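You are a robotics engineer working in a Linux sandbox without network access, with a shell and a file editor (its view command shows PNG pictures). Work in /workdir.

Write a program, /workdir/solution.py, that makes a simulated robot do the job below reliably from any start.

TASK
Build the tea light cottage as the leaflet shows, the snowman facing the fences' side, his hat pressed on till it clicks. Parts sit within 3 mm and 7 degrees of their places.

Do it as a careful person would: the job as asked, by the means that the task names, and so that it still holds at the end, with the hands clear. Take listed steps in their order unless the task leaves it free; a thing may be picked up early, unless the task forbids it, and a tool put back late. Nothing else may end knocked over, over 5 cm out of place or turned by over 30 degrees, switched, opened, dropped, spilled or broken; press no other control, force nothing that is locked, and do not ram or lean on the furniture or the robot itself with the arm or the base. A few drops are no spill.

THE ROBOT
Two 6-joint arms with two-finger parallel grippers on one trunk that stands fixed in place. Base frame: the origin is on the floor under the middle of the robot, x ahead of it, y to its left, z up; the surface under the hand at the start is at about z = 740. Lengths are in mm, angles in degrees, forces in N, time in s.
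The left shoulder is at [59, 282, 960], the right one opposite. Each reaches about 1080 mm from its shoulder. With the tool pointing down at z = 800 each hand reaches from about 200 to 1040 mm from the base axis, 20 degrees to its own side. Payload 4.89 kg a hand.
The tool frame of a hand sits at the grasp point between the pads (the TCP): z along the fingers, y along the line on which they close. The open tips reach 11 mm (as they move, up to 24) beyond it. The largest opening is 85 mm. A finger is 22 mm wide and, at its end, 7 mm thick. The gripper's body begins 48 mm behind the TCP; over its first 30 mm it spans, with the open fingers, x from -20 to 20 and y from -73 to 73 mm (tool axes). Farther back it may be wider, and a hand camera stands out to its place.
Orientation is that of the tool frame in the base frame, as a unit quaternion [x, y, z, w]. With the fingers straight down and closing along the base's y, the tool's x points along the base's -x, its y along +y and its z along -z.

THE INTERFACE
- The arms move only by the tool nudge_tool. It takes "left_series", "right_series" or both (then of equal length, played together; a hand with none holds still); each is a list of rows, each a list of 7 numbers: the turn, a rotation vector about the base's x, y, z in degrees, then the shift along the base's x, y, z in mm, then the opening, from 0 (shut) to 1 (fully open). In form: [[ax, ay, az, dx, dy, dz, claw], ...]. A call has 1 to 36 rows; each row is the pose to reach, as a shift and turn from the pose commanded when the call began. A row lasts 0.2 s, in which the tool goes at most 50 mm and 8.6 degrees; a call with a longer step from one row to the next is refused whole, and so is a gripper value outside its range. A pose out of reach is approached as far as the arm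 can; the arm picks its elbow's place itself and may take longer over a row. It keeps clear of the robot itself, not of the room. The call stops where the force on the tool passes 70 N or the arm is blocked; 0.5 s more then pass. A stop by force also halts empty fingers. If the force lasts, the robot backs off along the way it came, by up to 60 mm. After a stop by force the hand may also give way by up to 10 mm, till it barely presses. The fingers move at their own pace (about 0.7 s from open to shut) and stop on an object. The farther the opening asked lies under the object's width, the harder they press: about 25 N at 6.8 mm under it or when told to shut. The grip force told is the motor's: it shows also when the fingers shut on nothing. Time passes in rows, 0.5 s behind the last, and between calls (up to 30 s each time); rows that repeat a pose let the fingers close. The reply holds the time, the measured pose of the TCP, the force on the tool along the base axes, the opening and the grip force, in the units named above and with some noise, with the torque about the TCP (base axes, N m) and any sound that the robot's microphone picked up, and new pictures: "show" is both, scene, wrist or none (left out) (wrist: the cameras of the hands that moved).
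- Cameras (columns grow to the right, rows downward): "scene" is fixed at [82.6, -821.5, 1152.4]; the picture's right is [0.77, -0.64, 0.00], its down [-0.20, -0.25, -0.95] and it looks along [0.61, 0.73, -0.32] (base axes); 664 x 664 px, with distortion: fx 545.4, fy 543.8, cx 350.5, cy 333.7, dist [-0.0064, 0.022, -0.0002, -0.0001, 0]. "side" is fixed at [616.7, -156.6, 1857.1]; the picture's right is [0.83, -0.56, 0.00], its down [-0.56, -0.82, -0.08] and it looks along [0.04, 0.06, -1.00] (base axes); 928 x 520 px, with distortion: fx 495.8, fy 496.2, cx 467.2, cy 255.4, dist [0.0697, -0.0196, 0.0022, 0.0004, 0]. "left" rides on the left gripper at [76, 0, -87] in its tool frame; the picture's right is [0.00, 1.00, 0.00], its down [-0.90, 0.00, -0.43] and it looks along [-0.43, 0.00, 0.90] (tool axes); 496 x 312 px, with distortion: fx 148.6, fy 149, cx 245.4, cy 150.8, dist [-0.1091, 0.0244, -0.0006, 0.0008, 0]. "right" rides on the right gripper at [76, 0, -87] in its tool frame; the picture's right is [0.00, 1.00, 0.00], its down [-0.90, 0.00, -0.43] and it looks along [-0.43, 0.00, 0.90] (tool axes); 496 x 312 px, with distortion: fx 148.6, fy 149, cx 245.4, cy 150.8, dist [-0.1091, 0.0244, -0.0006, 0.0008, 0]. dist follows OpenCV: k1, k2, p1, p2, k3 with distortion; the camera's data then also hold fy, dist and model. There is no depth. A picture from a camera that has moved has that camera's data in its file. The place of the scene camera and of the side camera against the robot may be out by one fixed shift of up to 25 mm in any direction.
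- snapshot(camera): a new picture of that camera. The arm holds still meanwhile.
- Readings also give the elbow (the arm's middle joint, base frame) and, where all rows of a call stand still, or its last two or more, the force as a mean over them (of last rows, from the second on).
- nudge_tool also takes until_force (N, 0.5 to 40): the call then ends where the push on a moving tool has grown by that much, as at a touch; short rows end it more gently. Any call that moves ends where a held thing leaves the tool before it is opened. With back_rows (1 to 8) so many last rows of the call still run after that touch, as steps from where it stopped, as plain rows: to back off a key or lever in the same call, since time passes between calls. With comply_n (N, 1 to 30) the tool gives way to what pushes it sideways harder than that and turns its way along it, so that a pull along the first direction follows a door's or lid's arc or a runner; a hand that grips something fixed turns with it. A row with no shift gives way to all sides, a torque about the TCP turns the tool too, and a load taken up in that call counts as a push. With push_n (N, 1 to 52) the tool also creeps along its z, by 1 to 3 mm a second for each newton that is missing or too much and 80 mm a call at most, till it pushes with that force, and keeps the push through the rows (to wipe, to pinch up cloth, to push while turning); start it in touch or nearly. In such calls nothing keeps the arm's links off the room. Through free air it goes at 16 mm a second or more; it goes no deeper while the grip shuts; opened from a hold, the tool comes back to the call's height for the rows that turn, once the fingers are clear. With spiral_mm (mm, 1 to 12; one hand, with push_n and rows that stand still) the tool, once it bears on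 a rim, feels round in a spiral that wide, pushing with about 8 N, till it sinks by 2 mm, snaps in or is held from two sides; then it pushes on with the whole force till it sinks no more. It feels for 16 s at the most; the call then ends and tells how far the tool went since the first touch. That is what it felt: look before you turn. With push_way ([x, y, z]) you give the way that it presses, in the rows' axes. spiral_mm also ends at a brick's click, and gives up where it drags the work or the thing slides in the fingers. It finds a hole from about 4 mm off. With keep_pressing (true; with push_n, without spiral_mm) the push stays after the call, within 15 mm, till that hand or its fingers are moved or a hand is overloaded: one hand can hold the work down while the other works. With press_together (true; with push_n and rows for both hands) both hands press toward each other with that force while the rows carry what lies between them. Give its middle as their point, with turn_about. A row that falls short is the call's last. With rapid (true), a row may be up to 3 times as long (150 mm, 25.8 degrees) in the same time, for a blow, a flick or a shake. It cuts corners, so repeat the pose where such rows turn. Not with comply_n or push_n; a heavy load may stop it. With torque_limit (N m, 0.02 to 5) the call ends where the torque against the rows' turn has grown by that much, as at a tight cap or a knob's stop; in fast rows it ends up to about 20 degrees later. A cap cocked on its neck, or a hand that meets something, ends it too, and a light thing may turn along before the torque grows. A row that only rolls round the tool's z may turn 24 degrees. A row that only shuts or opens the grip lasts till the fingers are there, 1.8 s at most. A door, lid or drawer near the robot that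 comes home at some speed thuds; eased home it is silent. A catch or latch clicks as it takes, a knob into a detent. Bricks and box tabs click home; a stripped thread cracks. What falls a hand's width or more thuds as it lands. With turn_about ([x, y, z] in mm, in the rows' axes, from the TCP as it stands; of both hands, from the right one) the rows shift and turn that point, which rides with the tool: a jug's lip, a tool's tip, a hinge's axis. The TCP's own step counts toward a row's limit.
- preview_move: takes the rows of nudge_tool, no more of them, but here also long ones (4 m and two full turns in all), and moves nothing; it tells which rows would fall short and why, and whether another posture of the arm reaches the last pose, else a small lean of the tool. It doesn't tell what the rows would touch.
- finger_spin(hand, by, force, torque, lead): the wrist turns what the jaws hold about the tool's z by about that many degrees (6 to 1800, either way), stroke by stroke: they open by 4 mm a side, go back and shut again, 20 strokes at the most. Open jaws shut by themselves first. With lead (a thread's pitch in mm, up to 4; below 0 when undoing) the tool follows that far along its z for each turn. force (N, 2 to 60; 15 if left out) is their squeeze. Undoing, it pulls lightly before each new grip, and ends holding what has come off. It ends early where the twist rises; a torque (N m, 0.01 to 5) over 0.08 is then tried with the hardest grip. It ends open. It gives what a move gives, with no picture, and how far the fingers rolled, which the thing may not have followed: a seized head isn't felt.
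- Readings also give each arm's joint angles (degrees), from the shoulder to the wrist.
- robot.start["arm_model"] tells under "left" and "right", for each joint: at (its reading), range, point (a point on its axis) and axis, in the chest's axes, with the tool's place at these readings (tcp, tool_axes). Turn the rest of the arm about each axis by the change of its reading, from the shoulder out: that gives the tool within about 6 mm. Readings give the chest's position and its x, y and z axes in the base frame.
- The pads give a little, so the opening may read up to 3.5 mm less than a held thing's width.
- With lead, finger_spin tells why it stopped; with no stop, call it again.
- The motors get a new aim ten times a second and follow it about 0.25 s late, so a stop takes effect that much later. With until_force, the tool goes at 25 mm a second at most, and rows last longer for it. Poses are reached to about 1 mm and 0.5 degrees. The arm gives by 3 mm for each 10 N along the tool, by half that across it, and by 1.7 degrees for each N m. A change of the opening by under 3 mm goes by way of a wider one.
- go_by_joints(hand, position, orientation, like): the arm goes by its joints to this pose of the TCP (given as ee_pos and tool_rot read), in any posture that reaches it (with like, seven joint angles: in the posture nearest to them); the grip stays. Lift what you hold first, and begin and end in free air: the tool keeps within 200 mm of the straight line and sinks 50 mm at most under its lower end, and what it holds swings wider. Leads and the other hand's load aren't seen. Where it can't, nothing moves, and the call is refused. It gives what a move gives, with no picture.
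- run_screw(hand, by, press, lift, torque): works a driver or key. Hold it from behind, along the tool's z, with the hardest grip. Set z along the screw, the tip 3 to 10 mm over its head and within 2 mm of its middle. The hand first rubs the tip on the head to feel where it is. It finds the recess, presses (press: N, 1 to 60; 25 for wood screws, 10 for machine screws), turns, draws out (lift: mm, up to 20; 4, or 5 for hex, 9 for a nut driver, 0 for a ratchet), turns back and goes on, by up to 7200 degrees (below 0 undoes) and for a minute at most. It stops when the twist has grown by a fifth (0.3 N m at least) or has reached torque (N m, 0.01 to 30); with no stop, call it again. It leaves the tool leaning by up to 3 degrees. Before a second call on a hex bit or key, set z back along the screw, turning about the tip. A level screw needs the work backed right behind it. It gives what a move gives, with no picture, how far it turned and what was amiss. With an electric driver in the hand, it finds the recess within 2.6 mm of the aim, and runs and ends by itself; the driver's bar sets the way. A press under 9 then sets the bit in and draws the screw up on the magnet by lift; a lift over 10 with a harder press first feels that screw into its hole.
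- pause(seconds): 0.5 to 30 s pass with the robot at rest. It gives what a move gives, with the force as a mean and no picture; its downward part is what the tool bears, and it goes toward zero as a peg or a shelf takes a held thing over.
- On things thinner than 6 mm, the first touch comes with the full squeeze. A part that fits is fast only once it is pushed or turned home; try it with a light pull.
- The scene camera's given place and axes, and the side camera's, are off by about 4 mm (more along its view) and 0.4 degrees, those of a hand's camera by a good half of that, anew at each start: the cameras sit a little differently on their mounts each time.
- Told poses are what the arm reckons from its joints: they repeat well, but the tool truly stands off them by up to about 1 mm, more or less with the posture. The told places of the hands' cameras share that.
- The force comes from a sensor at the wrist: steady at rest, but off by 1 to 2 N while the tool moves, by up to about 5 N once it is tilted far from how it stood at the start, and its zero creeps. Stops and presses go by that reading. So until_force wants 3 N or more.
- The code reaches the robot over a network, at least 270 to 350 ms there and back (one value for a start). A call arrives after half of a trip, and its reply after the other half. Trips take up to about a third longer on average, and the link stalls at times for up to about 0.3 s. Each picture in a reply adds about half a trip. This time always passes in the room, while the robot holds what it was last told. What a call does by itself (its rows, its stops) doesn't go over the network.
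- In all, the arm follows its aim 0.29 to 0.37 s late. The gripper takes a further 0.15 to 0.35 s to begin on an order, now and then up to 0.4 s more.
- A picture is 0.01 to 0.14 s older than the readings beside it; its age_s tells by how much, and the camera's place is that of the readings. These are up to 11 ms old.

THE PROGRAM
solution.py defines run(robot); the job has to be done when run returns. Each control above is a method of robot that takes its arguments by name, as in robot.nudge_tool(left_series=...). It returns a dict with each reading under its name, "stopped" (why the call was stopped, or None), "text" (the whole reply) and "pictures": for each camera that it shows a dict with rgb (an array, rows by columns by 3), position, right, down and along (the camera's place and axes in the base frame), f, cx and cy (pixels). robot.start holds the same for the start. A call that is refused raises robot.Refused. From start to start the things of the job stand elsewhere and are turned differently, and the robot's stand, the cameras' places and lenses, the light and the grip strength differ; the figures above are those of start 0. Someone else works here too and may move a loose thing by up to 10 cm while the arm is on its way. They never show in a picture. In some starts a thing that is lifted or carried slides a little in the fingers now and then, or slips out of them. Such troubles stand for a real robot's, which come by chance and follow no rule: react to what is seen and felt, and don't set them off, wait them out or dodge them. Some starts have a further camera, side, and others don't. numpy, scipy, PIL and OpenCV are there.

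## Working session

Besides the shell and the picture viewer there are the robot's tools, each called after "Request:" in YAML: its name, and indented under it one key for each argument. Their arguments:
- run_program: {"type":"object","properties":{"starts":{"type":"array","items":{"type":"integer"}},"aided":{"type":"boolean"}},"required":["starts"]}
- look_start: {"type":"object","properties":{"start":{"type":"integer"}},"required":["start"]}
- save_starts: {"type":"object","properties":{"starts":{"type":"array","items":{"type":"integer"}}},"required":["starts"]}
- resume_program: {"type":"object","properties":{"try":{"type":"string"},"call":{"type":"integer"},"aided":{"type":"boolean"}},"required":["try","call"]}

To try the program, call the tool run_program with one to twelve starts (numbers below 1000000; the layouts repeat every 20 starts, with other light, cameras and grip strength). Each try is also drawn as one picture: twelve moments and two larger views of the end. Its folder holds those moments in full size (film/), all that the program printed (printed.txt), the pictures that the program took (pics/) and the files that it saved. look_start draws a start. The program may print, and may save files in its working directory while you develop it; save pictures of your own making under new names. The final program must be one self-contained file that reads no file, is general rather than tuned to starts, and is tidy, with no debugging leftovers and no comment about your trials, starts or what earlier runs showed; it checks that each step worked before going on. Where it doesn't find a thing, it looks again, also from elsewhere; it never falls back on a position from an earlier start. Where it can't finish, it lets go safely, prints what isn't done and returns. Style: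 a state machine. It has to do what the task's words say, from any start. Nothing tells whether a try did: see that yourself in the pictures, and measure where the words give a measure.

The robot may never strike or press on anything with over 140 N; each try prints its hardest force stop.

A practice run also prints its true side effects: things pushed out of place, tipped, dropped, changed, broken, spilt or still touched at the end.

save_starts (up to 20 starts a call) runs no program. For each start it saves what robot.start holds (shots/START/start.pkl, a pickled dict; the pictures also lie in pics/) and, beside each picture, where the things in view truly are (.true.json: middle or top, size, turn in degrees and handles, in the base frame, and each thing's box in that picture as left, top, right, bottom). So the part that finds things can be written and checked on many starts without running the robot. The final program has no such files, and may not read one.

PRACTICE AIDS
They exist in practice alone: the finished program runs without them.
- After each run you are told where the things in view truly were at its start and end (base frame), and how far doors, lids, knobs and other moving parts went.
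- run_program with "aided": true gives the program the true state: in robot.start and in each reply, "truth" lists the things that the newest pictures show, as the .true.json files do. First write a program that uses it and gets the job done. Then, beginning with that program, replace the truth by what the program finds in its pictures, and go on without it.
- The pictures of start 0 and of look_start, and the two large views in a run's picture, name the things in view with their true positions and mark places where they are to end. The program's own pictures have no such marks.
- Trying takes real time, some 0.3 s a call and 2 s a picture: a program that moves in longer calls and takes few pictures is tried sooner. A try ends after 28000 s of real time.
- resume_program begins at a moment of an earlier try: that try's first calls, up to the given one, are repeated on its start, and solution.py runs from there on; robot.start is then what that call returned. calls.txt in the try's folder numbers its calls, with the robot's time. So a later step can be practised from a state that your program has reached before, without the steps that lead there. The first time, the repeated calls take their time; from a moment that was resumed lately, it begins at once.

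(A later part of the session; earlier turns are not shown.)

```bash
cd /workdir && cat src/c_vision.py src/d_search.py
```

```text
# ---------------------------------------------------------------------------------- pictures

GAMMA = 2.2
NEAR = 130.0  # nearer edges count for less, as the models' own errors show in them


@functools.lru_cache(maxsize=None)
def pixel_rays(lens, width, height):
    """The unit ray of each pixel in the camera's axes."""
    fx, fy, cx, cy, *distortion = lens
    pixels = np.mgrid[:height, :width][::-1].reshape(2, -1, 1).transpose(1, 2, 0).astype(float)
    flat = cv2.undistortPointsIter(pixels, np.array([[fx, 0, cx], [0, fy, cy], [0, 0, 1]]),
                                   np.array(distortion), None, None, (3, 40, 1e-6))
    return unit(np.dstack([flat.reshape(height, width, 2), np.ones((height, width))])).astype('f4')


def sample(image, pixels, method=cv2.INTER_LINEAR):
    """The image's values at pixel positions of any array shape."""
    flat = pixels.reshape(-1, 2).astype('f4')
    padded = np.resize(flat, (len(flat) // 1024 + 1, 1024, 2))
    values = cv2.remap(image, padded, None, method, borderMode=cv2.BORDER_REPLICATE)
    return values.reshape(-1, *image.shape[2:])[:len(flat)].reshape(pixels.shape[:-1] + image.shape[2:])


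@dataclass(eq=False)
class Camera:
    """What is learnt about a hand camera: its pose in the tool frame, and its colour cast."""
    mount: np.ndarray
    white: np.ndarray = field(default_factory=lambda: np.full(3, 170.0))


class View:
    """One picture, with the hand that carries its camera and stands in it."""

    def __init__(self, picture, camera, hand):
        self.camera, self.hand = camera, hand
        self.lens = (picture['f'], picture.get('fy', picture['f']), picture['cx'], picture['cy'],
                     *picture.get('dist', np.zeros(5)))
        self.rgb = np.asarray(picture['rgb'])
        self.size = np.array(self.rgb.shape[1::-1])

    @property
    def pose(self):
        return self.hand.pose @ self.camera.mount

    @property
    def eye(self):
        return self.pose[:3, 3]

    def image(self):
        return cv2.GaussianBlur((self.rgb / self.camera.white).astype('f4'), (0, 0), 0.6)

    def light(self):
        """The picture in linear light, where blur leaves an edge in its place."""
        return cv2.GaussianBlur((self.rgb / self.camera.white).astype('f4') ** GAMMA, (0, 0), 0.6)

    def project(self, points):
        return self.project_local(*np.moveaxis(apply(inv(self.pose), points), -1, 0))

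    def project_local(self, x, y, z):
        fx, fy, cx, cy, k1, k2, p1, p2, k3 = map(float, self.lens)
        depth = np.maximum(z, 1e-2)
        x, y = np.clip(x / depth, -3, 3), np.clip(y / depth, -3, 3)
        r2 = x * x + y * y
        gain = 1 + r2 * (k1 + r2 * (k2 + r2 * k3)) + 2 * (p1 * y + p2 * x)
        return np.stack([fx * (x * gain + p2 * r2) + cx, fy * (y * gain + p1 * r2) + cy], -1)

    def rays(self, pixels):
        return unit(sample(pixel_rays(self.lens, *self.size), pixels) @ self.pose[:3, :3].T)

    def exposed(self, colours):
        return np.minimum(colours, 255 / self.camera.white)

    def holds(self, pixels, margin=0):
        return ((pixels >= margin) & (pixels <= self.size - 1 - margin)).all(-1)


class Outline:
    """Points on the edges of some bodies that a view should show, with the colour step at each."""

    def __init__(self, bodies, view, scene, shadowed=False):
        self.view = view
        eye, segments = view.eye, []
        for body in bodies:
            shape = body.shape
            facing = (shape.normals @ apply(inv(body.pose), eye) + shape.offsets > 0)[shape.edge_faces]
            shown = facing.any(1) & (shape.creased | ~facing.all(1))
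            segments.append(apply(body.pose, shape.edges[shown]))
        starts, ends = np.vstack(segments).transpose(1, 0, 2)
        lengths = norm(view.project(ends) - view.project(starts), axis=1).clip(1e-3, 400)
        counts = np.ceil(lengths ** 0.8 / 1.5).astype(int)
        edge = np.repeat(np.arange(len(counts)), counts)
        along = (np.arange(len(edge)) - (counts.cumsum() - counts)[edge] + 0.5) / counts[edge]
        ways = (ends - starts)[edge]
        points = starts[edge] + along[:, None] * ways
        pixels = view.project(points)
        across = unit(view.project(points + 0.1 * unit(ways)) - pixels)[:, ::-1] * (1, -1)
        inside = view.holds(pixels, 4)
        points, pixels, across, edge = points[inside], pixels[inside], across[inside], edge[inside]
        probes = [unit(points - eye), view.rays(pixels - 0.6 * across), view.rays(pixels + 0.6 * across)]
        nearness, owner, classes, colour = (
            np.split(values, 3) for values in trace([view.hand, *bodies, *scene], eye, np.vstack(probes)))
        self.step = view.exposed(colour[2]) - view.exposed(colour[1])
        jump = np.abs(nearness[2] - nearness[1]) > 0.06 * np.maximum(nearness[1], nearness[2])
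        ranges = norm(points - eye, axis=1)
        keep = (nearness[0] * (ranges - 0.6) < 1) & (owner[1] != 0) & (owner[2] != 0)
        keep &= (norm(self.step, axis=1) > 0.05) | jump
        if shadowed:
            self.step = ALBEDO[classes[2]] - ALBEDO[classes[1]]
        self.points, self.across, self.step = points[keep], across[keep], self.step[keep]
        self.share = (np.minimum(lengths / counts / 1.5, 1)[edge] * np.minimum(ranges / NEAR, 1) ** 4)[keep]

    def responses(self, pixels, offsets):
        """How strongly the picture steps in the expected way, at offsets across each edge."""
        spots = np.r_[offsets[:2] - 1, offsets] + 0.5
        profile = sample(self.view.light, pixels[:, None] + spots[:, None] * self.across[:, None],
                         cv2.INTER_CUBIC)
        level = np.maximum(profile.mean(1, keepdims=True), 0.03)
        slope = (profile[:, 2:] - profile[:, :-2]) / (GAMMA * level ** (1 - 1 / GAMMA))
        size = norm(self.step, axis=1, keepdims=True)
        trust = size ** 2 / (size ** 2 + 0.25 ** 2)
        return trust * (slope * unit(self.step)[:, None]).sum(2) + (1 - trust) * norm(slope, axis=2)

    def match(self, pixels, reach):
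        """The offset of the likeliest edge within reach of each pixel, and its strength."""
        offsets = np.arange(-np.ceil(reach) - 0.5, np.ceil(reach) + 0.6, 0.5)
        response = self.responses(pixels, offsets)
        left, middle, right = response[:, :-2], response[:, 1:-1], response[:, 2:]
        peaks = np.where((middle > left) & (middle >= right), np.maximum(middle, 0), 0)
        best = (np.sqrt(peaks) * np.exp(-(offsets[1:-1] / reach) ** 2)).argmax(1)
        left, middle, right, strength = (values[np.arange(len(best)), best]
                                         for values in (left, middle, right, peaks))
        fraction = 0.25 * (right - left) / np.maximum(2 * middle - left - right, 1e-6)
        return offsets[1:-1][best] + fraction.clip(-0.25, 0.25), strength

    def jacobian(self, points, frame):
        """How far each edge moves across itself, per mm and degree of a motion in the frame."""
        base = self.view.project(points)
        gradient = np.stack([((self.view.project(points + 0.01 * axis) - base) * self.across).sum(1)
                             for axis in frame[:3, :3].T], 1) / 0.01
        return np.hstack([gradient, np.radians(np.cross(apply(inv(frame), points), gradient))])


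def fit(bodies, views, scene, spread, frame=None, reaches=(4, 2.5, 1.5), mount_spread=None, shadowed=False):
    """Moves the bodies, as one, so that their edges fall on those in the views.

    spread is the prior's deviation for three shifts and three turns in the frame. With
    mount_spread the error of the camera's mount is fitted too. Returns which part of the
    expected edges was found in place.
    """
    frame = pose(bodies[0].middle) if frame is None else frame
    scene = [body for body in scene if body not in bodies]
    prior = 1 / np.maximum(np.r_[spread, mount_spread or np.zeros(6)], 1e-4) ** 2
    state, camera = np.zeros(12), views[0].camera
    first_poses, first_mount = [body.pose for body in bodies], camera.mount
    motion = np.eye(4)
    for reach in reaches:
        outlines = [Outline(bodies, view, scene, shadowed) for view in views]
        outlines = [(outline, apply(inv(motion), outline.points)) for outline in outlines]
        for _ in range(3):
            rows, misses, weights, strengths, expected = [np.zeros((0, 12))], [[]], [[]], [[]], [[]]
            for outline, first_points in outlines:
                points = apply(motion, first_points)
                miss, strength = outline.match(outline.view.project(points), reach)
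                rows.append(np.hstack([outline.jacobian(points, frame),
                                       -outline.jacobian(points, outline.view.pose)]))
                misses.append(miss)
                weights.append(outline.share * strength ** 2 / (strength ** 2 + 0.06 ** 2) / 0.6 ** 2)
                strengths.append(strength)
                expected.append(outline.share * norm(outline.step, axis=1).clip(0.2, 0.4) ** 2)
            rows, misses, weights, expected = map(np.concatenate, (rows, misses, weights, expected))
            change = np.zeros(12)
            for scale in (0.6, 0.4, 0.3, 0.3):
                robust = weights / (1 + ((misses - rows @ change) / (scale * reach)) ** 2)
                information = rows.T * robust @ rows + np.diag(prior)
                change = np.linalg.solve(information, rows.T * robust @ misses - prior * state)
            state += change
            motion = frame @ twist(state[:6]) @ inv(frame)
            for body, first_pose in zip(bodies, first_poses):
                body.pose = motion @ first_pose
            if mount_spread:
                camera.mount = first_mount @ twist(state[6:])
    met = (np.abs(misses - rows @ change) < 0.8) & (np.concatenate(strengths) > 0.025)
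    return expected @ met / (expected.sum() + 1e-6)


def traits(image):
    """Brightness contrast and hue, in which shadows count for little."""
    red, green, blue = np.moveaxis(np.log(image + 0.2), 2, 0)
    brightness = (red + green + blue) / 3
    return np.dstack([brightness - 0.8 * cv2.GaussianBlur(brightness, (0, 0), 3.5),
                      1.2 * (red - green), 1.2 * (green - blue)])


@dataclass
class Merit:
    """How much better the views are explained with a body than without it."""
    gain: float  # the fall of the squared error
    share: float  # which part of the error around the body that is
    energy: float  # the square sum of what it adds, small where it is hardly in view
    body: Body


def imprint(body, view, scene, margin):
    """In a window round the body: what it adds, what the scene leaves unexplained, its pixels."""
    pixels = view.project(body.corners)
    low = np.maximum(pixels.min(0) - margin, 0).astype(int)
    high = np.minimum(pixels.max(0) + margin + 1, view.size).astype(int)
    if (high - low).min() < margin + 4:
        return None
    fine = 2 if np.prod(high - low) < 9000 else 1
    columns, rows = ((np.arange(a * fine, b * fine) + 0.5) / fine - 0.5 for a, b in zip(low, high))
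    rays = view.rays(np.dstack(np.meshgrid(columns, rows)).reshape(-1, 2))
    near, owner, _, behind = trace([view.hand, *scene], view.eye, rays)
    own_near, _, _, own = trace([body], view.eye, rays)
    covered = own_near > near

    def shrunk(values):
        image = values.reshape(len(rows), len(columns), -1).astype('f4')
        return cv2.resize(image, tuple(high - low), interpolation=cv2.INTER_AREA)

    def seen(colours):
        blurred = cv2.GaussianBlur(shrunk(colours ** GAMMA), (0, 0), 0.9) ** (1 / GAMMA)
        return traits(view.exposed(blurred)).astype('f4')

    around = np.ones((5, 5))
    clear = (cv2.dilate(shrunk((owner == 0) & ~covered), around) == 0)[..., None]
    counted = (cv2.dilate(shrunk(covered), around) > 0)[..., None] & clear
    without = seen(behind)
    return ((seen(np.where(covered[:, None], own, behind)) - without) * counted,
            (traits(view.image[low[1]:high[1], low[0]:high[0]]) - without) * clear, counted.astype('f4'))


def merit(body, views, scene, shifts=np.zeros((1, 3))):
    """The merit of the body at the best of some small shifts."""
    scene = [other for other in scene if other is not body]
    product, unexplained, energy = np.zeros(len(shifts)), np.zeros(len(shifts)), 0.0
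    for view in views:
        moves = (view.project(body.middle + shifts) - view.project(body.middle)).clip(-40, 40)
        pad = int(np.ceil(np.abs(moves).max()))
        layers = imprint(body, view, scene, 8 + pad)
        if layers:
            added, rest, counted = layers
            rest = np.pad(rest, ((pad, pad), (pad, pad), (0, 0)))
            product += sample(cv2.matchTemplate(rest, added, cv2.TM_CCORR), moves + pad)
            unexplained += sample(cv2.matchTemplate((rest ** 2).sum(2), counted, cv2.TM_CCORR), moves + pad)
            energy += (added ** 2).sum()
    gain = 2 * product - energy
    share = gain / (unexplained + 8)
    k = (share - 0.002 * norm(shifts, axis=1)).argmax()
    return Merit(gain[k], share[k], energy, body.at(pose(shifts[k]) @ body.pose))


def grid(reach, step, first=X, second=Y):
    """Shifts that cover a square."""
    steps = np.arange(-reach, reach + step / 2, step)
    return np.array([a * first + b * second for a in steps for b in steps])

# ------------------------------------------------------------------------------------ search

def hue(colours):
    return np.diff(colours, axis=-1) / (colours.sum(-1, keepdims=True) + 0.2)


def table_white(views):
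    """The table's colour in a camera; where it is overexposed, the dark hand tells the level."""
    colours = np.vstack([view.rgb[:150:3, 100:-100:3].reshape(-1, 3) for view in views]).astype(float)
    bright = colours.mean(1) > 0.7 * np.percentile(colours.mean(1), 80)
    white = np.median(colours[bright & (np.ptp(colours, axis=1) < 0.22 * colours.max(1))], axis=0)
    hand = np.median([view.rgb[-25:, 230:270] for view in views])
    return np.maximum(white, 5 * hand) if white.max() > 250 else white


def table_area(views):
    """The outline of the light table top, as the half planes that bound it."""
    x, y = np.mgrid[200:1150:10, -900:900:10]
    points = np.dstack([x, y, np.full(x.shape, TABLE_Z)])
    votes = np.zeros(x.shape)
    for view in views:
        pixels = view.project(points)
        colours = sample(view.image, pixels)
        plain = (norm(hue(colours), axis=2) < 0.02) & (colours.mean(2) > 0.7)
        votes += np.where(plain, 1, -1) * (view.holds(pixels) & (pixels[..., 1] < view.size[1] / 2))
    _, labels = cv2.connectedComponents(cv2.erode((votes > 0).astype('u1'), np.ones((3, 3))))
    sizes = np.bincount(labels.ravel()) * (np.arange(labels.max() + 1) > 0)
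    return ConvexHull(points[(sizes > 0.2 * sizes.max())[labels], :2]).equations - (0, 0, 10)


def within(area, points):
    return (points[..., :2] @ area[:, :2].T + area[:, 2] < 0).all(-1)


class Evidence:
    """For each pixel of a view, how well each colour explains what the known things don't."""

    def __init__(self, view, scene, area):
        self.view, self.maps, self.likeness = view, {}, {}
        self.rays = pixel_rays(view.lens, *view.size).reshape(-1, 3) @ view.pose[:3, :3].T
        self.nearness, self.expected = np.zeros(len(self.rays)), np.zeros(self.rays.shape)
        ranges = (TABLE_Z - view.eye[2]) / np.minimum(self.rays[:, 2], -1e-3)
        self.on_table = within(area, view.eye + self.rays * ranges[:, None])
        self.plain = np.zeros(len(self.rays), bool)
        self.hues, self.brightness = hue(view.image), view.image.mean(2)
        self.usable = self.explained = None
        self.add([view.hand, *scene])

    def grid(self, values):
        return values.reshape(*self.view.size[::-1], *values.shape[1:]).astype('f4')

    def add(self, bodies):
        nearness, _, classes, colours = trace(bodies, self.view.eye, self.rays)
        covered = nearness > self.nearness
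        if covered.any():
            self.nearness[covered], self.expected[covered] = nearness[covered], colours[covered]
            self.plain[covered] = PLAIN[classes[covered]]
            self.maps, self.explained = {}, None

    def explain(self):
        expected = self.view.exposed(cv2.GaussianBlur(self.grid(self.expected), (0, 0), 1.0))
        hues, brightness = hue(expected).astype('f4'), expected.mean(2).astype('f4')
        ratio = (self.brightness + 0.1) / (brightness + 0.1)
        shade = cv2.medianBlur((100 * ratio.clip(0.6, 1.2)).astype('u1'), 41) / np.float32(100)
        hue_slack, slack = (cv2.morphologyEx(values, cv2.MORPH_GRADIENT, np.ones((3, 3)))
                            for values in (hues, np.log(brightness + 0.1)))
        error = (((self.hues - hues) / (0.011 + 0.7 * hue_slack + 0.1 * np.abs(hues))) ** 2).sum(2)
        error += (np.log(ratio / shade) / (0.08 + 0.7 * slack)) ** 2
        self.explained = np.exp(-error / 2)
        self.usable = cv2.erode(self.grid(self.plain & self.on_table), np.ones((5, 5)))

    def of(self, colour):
        if colour not in self.likeness:
            albedo = ALBEDO[colour]
            shade = (self.brightness / albedo.mean()).clip(0.4, 1.3)
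            nearest = self.view.exposed(shade[..., None] * albedo).astype('f4')
            slack = 0.008 + 0.3 * norm(hue(albedo)) + 0.004 / (self.brightness[..., None] + 0.05)
            error = (((self.hues - hue(nearest)) / slack) ** 2).sum(2)
            error += ((self.brightness - nearest.mean(2)) / 0.08) ** 2
            self.likeness[colour] = np.exp(-error / 2).astype('f4')
        if self.explained is None:
            self.explain()
        if colour not in self.maps:
            like, explained = self.likeness[colour], self.explained
            self.maps[colour] = self.usable * ((1 - explained) * (1.2 * like - 0.2)
                                               + explained * (0.85 * like - 1))
        return self.maps[colour]

    def support(self, shape, poses, count):
        """The evidence for each pose, summed over so many points of the shape's skin."""
        points, faces, areas = (values[:count] for values in shape.skin)
        totals = np.zeros(len(poses))
        local = (inv(self.view.pose) @ poses).astype('f4')
        middles = local[:, :3, :3] @ shape.middle + local[:, :3, 3]
        seen = np.flatnonzero(self.view.holds(self.view.project_local(*middles.T), -shape.radius / 2))
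        if len(seen):
            axes, origins = local[seen, :3, :3], local[seen, :3, 3:]
            spots = axes @ points.T.astype('f4') + origins
            facing = -(spots * (axes @ shape.normals[faces].T.astype('f4'))).sum(1)
            ranges = np.sqrt((spots ** 2).sum(1))
            pixels = self.view.project_local(*spots.transpose(1, 0, 2))
            column, row = (pixels.clip(0, self.view.size - 1) + 0.5).astype('i4').transpose(2, 0, 1)
            index = row * self.view.size[0] + column
            weights = np.maximum(facing, 0) / ranges ** 3 * self.view.holds(pixels)
            weights *= self.nearness[index] * (ranges - 4) < 1
            for colour in np.unique(shape.colours[faces]):
                own = shape.colours[faces] == colour
                totals[seen] += (self.of(colour).ravel()[index[:, own]] * weights[:, own]) @ areas[own]
        return totals * self.view.lens[0] ** 2 * len(shape.skin[0]) / len(points)


@functools.lru_cache(maxsize=None)
def resting_poses(name):
    """The ways a part can rest on a level surface at z = 0, upright first."""
    shape = KINDS[name].shape
    hull = ConvexHull(shape.corners)
    centre = np.average(shape.skin[0], 0, shape.skin[2])
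    poses = [shift(z=-shape.corners[:, 2].min())]
    for plane, triangle in zip(hull.equations, shape.corners[hull.simplices]):
        weights = np.linalg.solve(np.r_[np.c_[triangle.T, plane[:3]], [[1, 1, 1, 0]]], np.r_[centre, 1])
        if weights[:3].min() > -0.02 and all(other[2, :3] @ plane[:3] > -0.97 for other in poses):
            axes = Rotation.align_vectors([-Z], [plane[:3]])[0].as_matrix()
            poses.append(pose((0, 0, -plane[3]), axes))
    return np.array(poses)


class Search:
    """Finds things in a set of views, given what is known of the scene."""

    def __init__(self, views, scene, area):
        self.views, self.scene, self.area = views, list(scene), area
        self.evidence = [Evidence(view, scene, area) for view in views]
        self.random = np.random.default_rng(len(scene))

    def add(self, body):
        self.scene.append(body)
        for evidence in self.evidence:
            evidence.add([body])

    def support(self, shape, poses, count):
        total = sum(evidence.support(shape, poses, count) for evidence in self.evidence)
        return np.where(within(self.area, poses[:, :3, 3]), total, -1e9)

    def proposals(self, kind, stances, count):
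        """Poses that put a point of the skin behind a pixel that speaks for its colour."""
        points, faces, _ = kind.shape.skin
        colours, batches = kind.shape.colours[faces], []
        for colour in np.unique(colours):
            own = points[colours == colour]
            odds = np.array([cv2.blur(evidence.of(colour), (3, 3))[::2, ::2]
                             for evidence in self.evidence]).clip(0).astype(float) ** 2 + 1e-9
            size = int(count * (len(own) / len(points) + 1 / len(set(colours))) / 2)
            which, row, column = np.unravel_index(
                self.random.choice(odds.size, size, p=odds.ravel() / odds.sum()), odds.shape)
            poses = stances[self.random.integers(len(stances), size=size)]
            turns = np.outer(self.random.uniform(-kind.swivel, kind.swivel, size), Z)
            poses[:, :3, :3] = Rotation.from_rotvec(turns, degrees=True).as_matrix() @ poses[:, :3, :3]
            spots = (poses[:, :3, :3] @ self.random.choice(own, size)[..., None])[..., 0] + poses[:, :3, 3]
            for k, view in enumerate(self.views):
                rays = view.rays(2.0 * np.c_[column, row][which == k])
                ranges = (spots[which == k, 2] - view.eye[2]) / np.minimum(rays[:, 2], -1e-3)
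                poses[which == k, :3, 3] += view.eye + rays * ranges[:, None] - spots[which == k]
            batches.append(poses)
        return np.concatenate(batches)

    def climb(self, shape, poses, tilting):
        """Improves each pose by random steps that grow shorter."""
        reach = 3 + shape.radius / 8
        spread = np.array([reach, reach, 3 * tilting, 10 * tilting, 10 * tilting, 14])
        for scale in (1, 0.8, 0.6, 0.45, 0.3, 0.2, 0.12):
            steps = self.random.normal(size=(len(poses), 20, 6)) * spread * scale
            steps[:, 0] = 0
            trials = np.repeat(poses, 20, axis=0)
            middles = trials[:, :3, :3] @ shape.middle + trials[:, :3, 3] + steps.reshape(-1, 6)[:, :3]
            trials[:, :3, :3] = (Rotation.from_rotvec(steps.reshape(-1, 6)[:, 3:], degrees=True).as_matrix()
                                 @ trials[:, :3, :3])
            trials[:, :3, 3] = middles - trials[:, :3, :3] @ shape.middle
            scores = self.support(shape, trials, 300).reshape(-1, 20)
            poses = trials[np.arange(len(poses)) * 20 + scores.argmax(1)]
        return poses, scores.max(1)

    def possible(self, shape, poses):
        """Those of the poses in which the shape is not sunk into a known thing."""
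        points = shape.skin[0][:40] @ poses[:, :3, :3].transpose(0, 2, 1) + poses[:, None, :3, 3]
        sunk = np.zeros(points.shape[:2], bool)
        for body in self.scene:
            near = norm(points - body.middle, axis=2) < body.shape.radius
            sunk[near] |= body.shape.distance(apply(inv(body.pose), points[near])) < -2
        return poses[sunk.mean(1) <= max(0.15, sunk.mean(1).min())]

    def best(self, kind, stances, tilting):
        """The merit of that body of this kind which explains the views best."""
        shape = kind.shape
        poses = self.proposals(kind, stances, 6000)
        poses = self.possible(shape, poses[np.argsort(-self.support(shape, poses, 60))[:800]])
        poses = distinct(shape, poses, self.support(shape, poses, 300), 24, 2)
        poses, scores = self.climb(shape, poses, False)
        count = 14 if shape.radius < 70 else 4
        trials = [(placed, False) for placed in distinct(shape, poses, scores, count, 2)]
        if tilting:
            poses, scores = self.climb(shape, distinct(shape, poses, scores, 8, 3), True)
            trials += [(placed, True) for placed in distinct(shape, poses, scores, 4, 2)]
        slid = []
        for placed, free in trials:
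            body = Body(kind.name, shape, placed)
            slid.append((merit(body, best_views(body, self.views, 3), self.scene, grid(18, 1.5)), free))
        results = []
        for found, free in sorted(slid, key=lambda trial: -trial[0].share)[:4]:
            body, views = found.body, best_views(found.body, self.views, 4)
            fit([body], views, self.scene, (4, 4, 4 * free, 8 * free, 8 * free, 8), reaches=(4, 3, 2))
            results.append((merit(body, views, self.scene).share - 0.03 * free, body))
        body = max(results, key=lambda result: result[0])[1]
        views = best_views(body, self.views, 4)
        body.pose = likeliest_turn(body, views, self.scene)
        return merit(body, views, self.scene)


def distinct(shape, poses, scores, count, per_place):
    """The best poses, but only a few of them from any one place."""
    middles = poses[:, :3, :3] @ shape.middle + poses[:, :3, 3]
    chosen = []
    for k in np.argsort(-scores):
        if len(chosen) < count and (norm(middles[chosen] - middles[k], axis=1) < 20).sum() < per_place:
            chosen.append(k)
    return poses[chosen]


def best_views(body, views, count):
    """The views that show the most of a body."""
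    points = apply(body.pose, body.shape.skin[0][:60])

    def shown(view):
        rays = points - view.eye
        free = trace([view.hand], view.eye, unit(rays))[0] * norm(rays, axis=1) < 1
        return (free & view.holds(view.project(points))).mean() / norm(body.middle - view.eye)

    return sorted(views, key=shown, reverse=True)[:count]



def likeliest_turn(body, views, scene):
    """The body's pose, turned to that one of its nearly equal aspects which the views show."""
    scene = [other for other in scene if other is not body]
    count = KINDS[body.name].lookalikes
    trials = [body.at(body.pose @ turn(Z, 360 * k / count)) for k in range(count)]
    if count > 1:
        trials.sort(key=lambda trial: -merit(trial, views, scene).gain)
    return trials[0].pose
```

```bash
cd /workdir && cat src/e_arm.py src/f_plan.py src/g_world.py
```

```text
# -------------------------------------------------------------------------------------- arms

DOWN = turn(Y, 180)
CAMERA_AT = (76, 0, -87)
PARKING = np.array([340, 380, 1080])  # of the left hand; the right one's is opposite


class Trouble(Exception):
    """A move could not be planned, or it did not go as planned."""


def tool_pose(state):
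    """The pose for a position, a tilt about x and y, and a turn about the vertical."""
    return pose(state[:3]) @ turn((*state[3:5], 0)) @ turn(Z, state[5]) @ DOWN


def tool_state(tool):
    tilt = unit(np.cross(-Z, tool[:3, 2])) * lean(tool @ DOWN)
    return np.r_[tool[:3, 3], tilt[:2], heading(turn(-tilt) @ tool @ DOWN)]


def leg(start, end, step=30.0):
    """The poses on the way from one tool state to another."""
    count = max(norm((end - start)[:3]) / step, (norm((end - start)[3:5]) + abs(end - start)[5]) / 7.5)
    return [tool_pose(state) for state in np.linspace(start, end, int(count + 0.99) + 1)[1:]]


def hand_at(tool, opening):
    return Body('hand', hand_shape(int(np.clip(round(opening), 0, OPEN))), tool)


@dataclass
class Posture:
    stretch: float  # from the shoulder to the wrist's first joint
    roll: float  # the angle of the last joint
    joints: np.ndarray  # the middles of the wrist's three joints, and a point of the forearm


class Arm:
    """One arm: what it has been told, what it reads, what it holds and how it gets somewhere."""

    def __init__(self, robot, side):
        self.robot, self.side = robot, side
        self.shoulder = np.add(robot.start['chest position'], robot.start['arm_model'][side]['point'][0])
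        self.parking = pose(PARKING * (1, np.sign(self.shoulder[1]), 1)) @ DOWN
        self.parked_partner = hand_at(pose(self.parking[:3, 3] * (1, -1, 1)) @ DOWN, OPEN)
        self.load = self.grip = self.first_grip = self.held_width = None
        self.clicked = False
        self.read(robot.start)
        self.aim, self.opening = self.tool, min(self.width, OPEN)
        picture = robot.start['pictures'][side]
        axes = Rotation.from_matrix(np.transpose([picture[name] for name in ('right', 'down', 'along')]))
        self.camera = Camera(inv(self.tool) @ pose(picture['position'], axes.as_matrix()))

    def read(self, reply):
        self.reply = reply
        self.tool = pose(reply[f'{self.side}_ee_pos'],
                         Rotation.from_quat(reply[f'{self.side}_tool_rot']).as_matrix())
        self.width = reply[f'{self.side}_width']
        self.clicked |= bool(re.search('heard.*(snap|click)', reply['text']))
        if self.load:
            self.load.pose = self.tool @ inv(self.grip)

    def hold(self, body):
        self.load, self.held_width, self.clicked = body, self.width, False
        self.grip = self.first_grip = inv(body.pose) @ self.tool

    @property
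    def slipped(self):
        """Whether the pads have lost the place at which they held the load."""
        return self.load is not None and self.width < min(0.8 * self.held_width, self.held_width - 3)

    def posture(self, tool, slack=0.0):
        """How the arm stands with the tool there; None if that is near or beyond its limits."""
        wrist = tool[:3, 3] - 242 * tool[:3, 2]
        (x, y, _), offset = wrist - self.shoulder, -134 * np.sign(self.shoulder[1])
        if np.hypot(x, y) < 260 - slack:
            return None
        bearing = np.arctan2(y, x) - np.arcsin(offset / np.hypot(x, y))
        left = np.array([-np.sin(bearing), np.cos(bearing), 0])
        link = np.cross(tool[:3, 2], left)
        if norm(link) < 0.45 - slack / 100:
            return None
        link = unit(link)
        roll = np.degrees(np.arctan2(link @ tool[:3, 1], -link @ tool[:3, 0]))
        first = wrist - 100 * link - offset * left
        stretch = norm(first - self.shoulder)
        if stretch > 800 + slack or abs(roll) > 163 + slack:
            return None
        forearm = first + 0.3 * (self.shoulder - first)
        return Posture(stretch, roll, np.array([wrist, wrist - 100 * link, first, forearm]))

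    def room(self, tool, opening, obstacles, enough=15.0):
        """The free space round the hand and the wrist at a pose; below zero if out of reach."""
        posture = self.posture(tool, 10)
        if posture is None:
            return -100.0
        for body in obstacles:
            if norm(posture.joints - body.middle, axis=1).min() < body.shape.radius + 80:
                enough = min(enough, body.shape.distance(apply(inv(body.pose), posture.joints)).min() - 58)
        return gap(hand_at(tool, opening), obstacles, enough)

    def clear(self, poses, obstacles, margin, sag=0):
        """Whether the hand and its load keep the margin at all these poses."""
        opening = self.width if self.load else self.opening
        return all(self.room(tool, opening, obstacles, margin) >= margin
                   and (not self.load or gap(self.load.at(shift(z=-sag) @ tool @ inv(self.grip)),
                                             obstacles, margin) >= margin)
                   for tool in poses)

    def route(self, goal, obstacles):
        """The lowest free way to the goal (up, across and down), or None."""
        obstacles = [body for body in obstacles if body is not self.load]
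        start, end = tool_state(self.aim), tool_state(goal)
        spin = (end[5] - start[5] + 180) % 360 - 180
        detours = sorted(itertools.product((0, 25, 50, 80, 120, 170), (0, 70, 150)), key=sum)
        for (margin, narrows), (rise, inset), way in itertools.product(
                ((14, 3), (6, 0)), detours, (spin, spin - np.copysign(360, spin))):
            end[5] = start[5] + way
            up, over = (np.r_[state[:2] + inset * unit(self.shoulder[:2] - state[:2]),
                              max(start[2], end[2]) + rise, state[3:]] for state in (start, end))
            legs = leg(start, up), leg(up, over), leg(over, end)
            postures = [self.posture(tool, 10) for tool in itertools.chain(*legs)]
            if (all(postures) and all(abs(a.roll - b.roll) < 90 for a, b in zip(postures, postures[1:]))
                    and self.clear(legs[0][-1:] + leg(up, over, 20), obstacles, margin, margin)
                    and self.clear(legs[0] + legs[2], obstacles, narrows)):
                return sum(legs, [])
        return None

    def send(self, poses, opening=None, look=False, **options):
        """One call along the poses; an opening is taken up at the end. Returns why it stopped."""
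        openings = [self.opening] * len(poses)
        if opening is not None:
            self.opening = min(opening, OPEN)
        extra = (opening is not None) + 2 * look + (not poses)
        poses, openings = poses + ([self.aim] + poses)[-1:] * extra, openings + [self.opening] * extra
        rows = [[*rotation_vector(tool @ inv(self.aim)), *(tool - self.aim)[:3, 3], width / OPEN]
                for tool, width in zip(poses, openings)]
        if look:
            options['show'] = 'wrist'
        options[f'{self.side}_series'] = np.array(rows).tolist()
        held = not self.slipped
        try:
            self.read(self.robot.nudge_tool(**options))
        except self.robot.Refused as refusal:
            raise Trouble(f'a move was refused ({refusal})') from refusal
        stopped, way = self.reply['stopped'], unit((poses[-1] - self.aim)[:3, 3])
        self.aim = poses[-1]
        if stopped and 'until_force' in options:
            self.aim = pose(way * (way @ (self.tool - self.aim)[:3, 3])) @ self.aim
        if stopped and ('until_force' not in options or norm((self.tool - self.aim)[:3, 3]) > 2):
            self.aim = self.tool
        if held and self.slipped:
            raise Trouble(f'the {self.load.name} has slipped')
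        return stopped

    def follow(self, poses, opening=None, look=False):
        """Goes along the poses through free air; with look, it returns the view from the end."""
        while True:
            now, poses = poses[:20], poses[20:]
            stopped = self.send(now) if poses else self.send(now, opening, look)
            if stopped:
                raise Trouble(stopped)
            if not poses:
                return self.view() if look else None

    def travel(self, goal, obstacles, look=False):
        poses = self.route(goal, obstacles)
        if poses is None:
            raise Trouble(f'the {self.side} arm finds no free way')
        return self.follow(poses, look=look)

    def line(self, goal, step=30.0):
        start, end = tool_state(self.aim), tool_state(goal)
        end[5] = start[5] + (end[5] - start[5] + 180) % 360 - 180
        return leg(start, end, step)

    def view(self):
        return View(self.reply['pictures'][self.side], self.camera, hand_at(self.tool, self.width))

    def vantage(self, tool, obstacles):
        """The pose, or one a little above or nearer, at which the open hand is well clear."""
        inward = unit((self.shoulder - tool[:3, 3]) * (1, 1, 0))
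        for rise, inset in sorted(itertools.product((0, 25, 50, 90), (0, 35, 80)), key=sum):
            trial = pose(rise * Z + inset * inward) @ tool
            if self.posture(trial) and self.room(trial, OPEN, obstacles, 10) >= 10:
                return trial
        return None


# ---------------------------------------------------------------------------------- planning

HOVER, POISE = 35.0, 6.0  # heights over its entry at which a held part is looked at
APPROACH, RELEASE = 12.0, 8.0  # how much wider than a part the fingers come and go
BACK_OFF = 45.0


@dataclass(eq=False)
class Place:
    """Where a part is to go: its pose on a carrier, and the height at which it enters there."""
    carrier: Body
    offset: np.ndarray
    entry: float
    final: bool = False
    aside: np.ndarray = field(default_factory=lambda: np.zeros(3))  # the side it comes from

    @property
    def pose(self):
        return self.carrier.pose @ self.offset

    def above(self, height):
        """The part's pose at a height over its entry."""
        aside = self.carrier.pose[:3, :3] @ self.aside * (height > POISE)
        return pose(aside + (self.entry + height) * Z) @ self.pose


@dataclass(eq=False)
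class Move:
    """How a part gets to a place: the arm, the tool's pose on the part and the width held."""
    part: Body
    place: Place
    arm: Arm
    grip: np.ndarray
    width: float
    cost: float


class Guesses:
    """By how much a place may lie off its measure (x, y, heading), given where the part didn't go in."""

    def __init__(self, kind):
        self.kind = kind
        self.offsets = np.random.default_rng(0).standard_t(3, (800, 3)) * (0.5, 0.5, kind.doubt)
        self.weights = np.ones(len(self.offsets))
        self.best, self.misses = np.zeros(3), 0

    def fitting(self, offset):
        errors = np.abs(self.offsets - offset)
        return (errors[:, :2] + np.radians(errors[:, 2:]) * self.kind.foot[::-1] < self.kind.play).all(1)

    def rule_out(self, offset):
        self.weights[self.fitting(offset)] *= 0.1
        self.best = max(self.offsets, key=lambda other: self.weights @ self.fitting(other))
        self.misses += 1


@functools.lru_cache(maxsize=None)
def grips(name):
    """All tool poses on a part, with the width and the cost of each."""
    options = [(pose(pinch.point) @ turn(Z, direction + flip) @ DOWN @ turn(Y, pitch)
                @ shift(z=depth - fingertip(pinch.width)), pinch.width, pinch.cost + 0.5 * rank)
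               for pinch in KINDS[name].pinches
               for direction, flip, pitch, (rank, depth) in itertools.product(
                   pinch.headings, (0, 180), range(-180, 180, 15), enumerate(pinch.depths))]
    frames, widths, costs = (np.array(values) for values in zip(*options))
    if KINDS[name].faced:
        costs += 3 * ((frames @ (*CAMERA_AT, 1))[:, 1] > -30)
    return frames, widths, costs


def slant(tools):
    return np.degrees(np.arccos(np.clip(-tools[..., 2, 2], -1, 1)))


def station_cost(arm, tool, width, spare, lifted, obstacles):
    """The cost of taking or leaving a part with the tool there; infinite if it can't be done."""
    path = [tool @ shift(z=-BACK_OFF * k / 2) for k in range(3)]
    if slant(tool) > 5:
        path += [shift(z=BACK_OFF * k / 2) @ tool for k in (1, 2)]
    postures = [arm.posture(step) for step in path + [lifted]]
    if not all(postures):
        return np.inf
    opening = min(width + spare, OPEN)
    room = arm.room(tool, width, obstacles, 6.0)
    for step in path + [lifted]:
        room = arm.room(step, opening, obstacles, room) if room >= 1 else room
    if room < 1:
        return np.inf
    stretch, roll = (max(abs(getattr(posture, name)) for posture in postures) for name in ('stretch', 'roll'))
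    return 0.3 * (6 - room) + max(stretch - 760, 0) / 60 + max(roll - 135, 0) / 40


def plan_move(part, place, arms, obstacles, failed=(), budget=14.0):
    """The cheapest way to bring a part to a place in one grip, or None; it shuns failed moves."""
    kind = KINDS[part.name]
    frames, widths, costs = grips(part.name)
    others = [body for body in obstacles if body is not part]
    turns = np.array([turn(Z, 360 * k / kind.symmetry) for k in range(kind.symmetry)])
    takes, leaves = part.pose @ frames, (place.pose @ turns)[:, None] @ frames
    base = costs + (slant(takes) / 30) ** 1.5 + (slant(leaves) / 30) ** 1.5
    base[(slant(takes) > 62) | (slant(leaves) > 62)] = np.inf
    spin = (3 - np.einsum('gij,tgij->tg', takes[:, :3, :3], leaves[..., :3, :3])) / 20
    base = np.array([base + spin + (3 - np.einsum('ij,gij->g', arm.aim[:3, :3], takes[:, :3, :3])) / 20
                     + (norm(part.middle - arm.shoulder) + norm(place.pose[:3, 3] - arm.shoulder)) / 1000
                     for arm in arms])
    for move in failed:
        if move.arm in arms:
            alike = np.einsum('ij,gij->g', move.grip[:3, :3], frames[:, :3, :3]) > 2.8
            base[arms.index(move.arm)] += 0.4 + 0.8 * alike
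    known, best = {}, None

    def station(arm, tool, width, spare, lift):
        key = (arm.side, spare, *tool.round(1).ravel())
        if key not in known:
            known[key] = station_cost(arm, tool, width, spare, lift @ tool, others + [arm.parked_partner])
        return known[key]

    @functools.lru_cache(maxsize=None)
    def fits_round(g):
        return gap(hand_at(part.pose @ frames[g], widths[g] + APPROACH), [part], 1.0) >= 1

    for a, t, g in zip(*np.unravel_index(np.argsort(base, axis=None), base.shape)):
        cost = base[a, t, g]
        if cost >= budget:
            break
        cost += station(arms[a], takes[g], widths[g], APPROACH, shift(z=BACK_OFF))
        if cost < budget and fits_round(g):
            cost += station(arms[a], leaves[t, g], widths[g], RELEASE, place.above(HOVER) @ inv(place.pose))
            if cost < budget:
                best = Move(part, replace(place, offset=place.offset @ turns[t]), arms[a],
                            frames[g], widths[g], cost)
                budget = cost
    return best


# ------------------------------------------------------------------------------------- world

FOUND, SURE = 0.2, 0.6  # shares of the error that a thing must explain
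TRAYS = ('large tray', 'small tray')
CARRIERS = (*TRAYS, 'plinth')


def composite(kind, riders):
    """A carrier and the (name, offset) parts that stand in it, as one kind of thing."""
    return replace(kind, shape=Shape(kind.shape.source + [
        (apply(offset, corners), *colours)
        for name, offset in riders for corners, *colours in KINDS[name].shape.source]))


def stances(name, tops=(0, TRAY, PLINTH), upright=False):
    """The poses in which a thing can rest at these heights, but for its position and heading."""
    rests = resting_poses(name)
    if not KINDS[name].pinches:
        return shift(z=TABLE_Z) @ rests[:1]
    poses = [shift(z=TABLE_Z + top) @ rest for top in tops for rest in rests[:1 if upright else None]]
    sunk = [shift(z=TABLE_Z + top - SOCKET) for top in tops if top and name in SOCKETS]
    return np.array(poses + sunk)


def levelled(body, stance):
    """The body's pose, put into a stance with the least turn and with no shift of its middle."""
    upward = body.pose[:3, :3] @ stance[2, :3]
    righting = pose(axes=Rotation.align_vectors([Z], [upward])[0].as_matrix())
    result = about(body.middle, righting) @ body.pose
    result[2, 3] = stance[2, 3]
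    return result


class World:
    """What is known of the table and of the things on it."""

    def __init__(self):
        self.table = Body('table', TABLE, shift(z=TABLE_Z))
        self.bodies, self.walls, self.area = [self.table], [], None
        self.seats = {}  # for a part that stands in the plinth or a tray: that, and its pose there

    def bound(self, views):
        """Finds the table top; the room's walls are taken to stand at its far and left edges."""
        self.area = table_area(views)
        points = np.mgrid[200:1150:5, -900:900:5].reshape(2, -1).T
        far, left = points[within(self.area, points)].max(0)
        self.walls = [Body('wall', Shape([(box(x, y, (0, 1500)), 'table')]), pose())
                      for x, y in (((far + 20, far + 300), 1500), (1500, (left - 5, left + 300)))]

    def named(self, name):
        return [body for body in self.bodies if body.name == name]

    def without(self, *bodies):
        return [body for body in self.bodies if body not in bodies]

    def riders(self, carrier):
        return [part for part, (base, _) in self.seats.items() if base is carrier]

    def ground(self, point):
        """How high over the table the plinth or tray under a point is."""
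        carriers = [body for body in self.bodies if body.name in CARRIERS]
        nearness = trace([self.table, *carriers], np.r_[point[:2], TABLE_Z + 50], -Z[None])[0][0]
        return min((0, TRAY, PLINTH), key=lambda top: abs(50 - 1 / nearness - top))

    def seat(self, part, carrier, offset):
        self.seats[part] = carrier, offset
        part.pose = carrier.pose @ offset

    def put(self, body, new_pose):
        body.pose = new_pose
        for part in self.riders(body):
            part.pose = new_pose @ self.seats[part][1]

    def forget(self, body):
        self.seats.pop(body, None)
        self.bodies = self.without(body)

    def discover(self, name, search, upright=True):
        """Searches for one more thing of a name, a tray with its parts; returns it or None."""
        kind = KINDS[name]
        riders = [rider for rider in SLOTS.get(name, ()) if KINDS[rider[0]].slotted]
        poses = stances(name, (0, TRAY), True) if upright else stances(name)
        found = search.best(composite(kind, riders), poses, bool(kind.pinches))
        if found.share < (FOUND / 2 if name == 'leaflet' else FOUND):
            return None
        body = Body(name, kind.shape, found.body.pose)
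        for part_name, offset in riders:
            self.seat(Body(part_name, KINDS[part_name].shape, None), body, offset)
        for new in [body, *self.riders(body)]:
            self.bodies.append(new)
            search.add(new)
        return body

    def track(self, carrier, views, reaches=(4, 2.5, 1.5)):
        """Fits a carrier with all that stands in it, after a search if it has been moved."""
        group = [carrier, *self.riders(carrier)]
        rest, stance, before = self.without(*group), stances(carrier.name), carrier.pose

        def fits_at(guess):
            self.put(carrier, levelled(carrier.at(guess), stance[0]))
            return fit(group, views, rest, (3, 3, 1, 0.15, 0.15, 2), reaches=reaches) > 0.5

        if fits_at(before):
            return True
        kind = composite(KINDS[carrier.name], [(part.name, self.seats[part][1]) for part in group[1:]])
        found = Search(views, rest, self.area).best(kind, stance, False)
        if found.share > FOUND and fits_at(found.body.pose):
            return True
        self.put(carrier, before)
        return False

    def settle(self, part, views):
        """Fits a loose part; it rests flat unless the views clearly show it tilted."""
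        rest = self.without(part)
        free = merit(part, views, rest, grid(10, 1)).body
        free.pose = likeliest_turn(free, views, rest)
        fit([free], views, rest, (4, 4, 4, 8, 8, 8), reaches=(5, 3, 2, 1.5))
        corners = part.shape.corners
        flat = part.at(min((levelled(free, stance) for stance in stances(part.name, [self.ground(free.middle)])),
                           key=lambda trial: norm(apply(trial, corners) - free.corners)))
        fit([flat], views, rest, (3, 3, 0.3, 0, 0, 6), reaches=(3, 2, 1.5))
        tilted, resting = merit(free, views, rest), merit(flat, views, rest)
        return tilted if tilted.share > resting.share + 0.04 else resting

    def locate(self, part, views):
        """Updates a part's pose from close views, also if it was moved. False if it isn't there."""
        if part in self.seats:
            self.track(self.seats[part][0], views)
            standing = part.at(part.pose)
            fit([standing], views, self.without(part), (0.4, 0.4, 0.1, 0, 0, 1), reaches=(2, 1.5))
            if merit(standing, views, self.without(part)).share > SURE:
                part.pose = standing.pose
                return True
        found = self.settle(part, views)
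        if found.share < SURE:
            x, y, _ = part.middle
            near = np.vstack([self.area, [(a, b, -a * x - b * y - 140) for a, b, _ in (X, -X, Y, -Y)]])
            other = Search(views, self.without(part), near).best(KINDS[part.name], stances(part.name), True)
            before, part.pose = part.pose, other.body.pose
            other, part.pose = self.settle(part, views), before
            found = other if other.share > found.share + 0.05 else found
        if norm(found.body.middle - part.middle) > 5:
            self.seats.pop(part, None)
        part.pose = found.body.pose
        return found.share > FOUND

    def clearing(self, part):
        """A point of the table near the robot that has much room round it."""
        points = np.array([(x, y, TABLE_Z) for x in range(400, 760, 20) for y in range(-400, 300, 20)])
        room = np.min([body.shape.distance(apply(inv(body.pose), points + 10 * Z))
                       for body in self.without(part, self.table)], axis=0)
        return points[np.argmax(room.clip(0, 130) - norm(points - (520, 0, TABLE_Z), axis=1) / 10)]

    def stopovers(self, part):
        """Places where a part can be set down to be gripped anew: free slots, then the table."""
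        for tray in sum(map(self.named, TRAYS), []):
            for name, slot in SLOTS[tray.name]:
                vacant = gap(part.at(tray.pose @ slot), self.without(part, tray, self.table)) > 3
                if SOCKETS[name] == SOCKETS.get(part.name) and vacant:
                    yield Place(tray, slot, SOCKET)
        x, y, _ = self.clearing(part)
        for lying in resting_poses(part.name)[int(part.name in SOCKETS):]:
            for degrees in range(0, 360, 45):
                yield Place(self.table, spot(x, y, 0, degrees) @ lying, 0)
```

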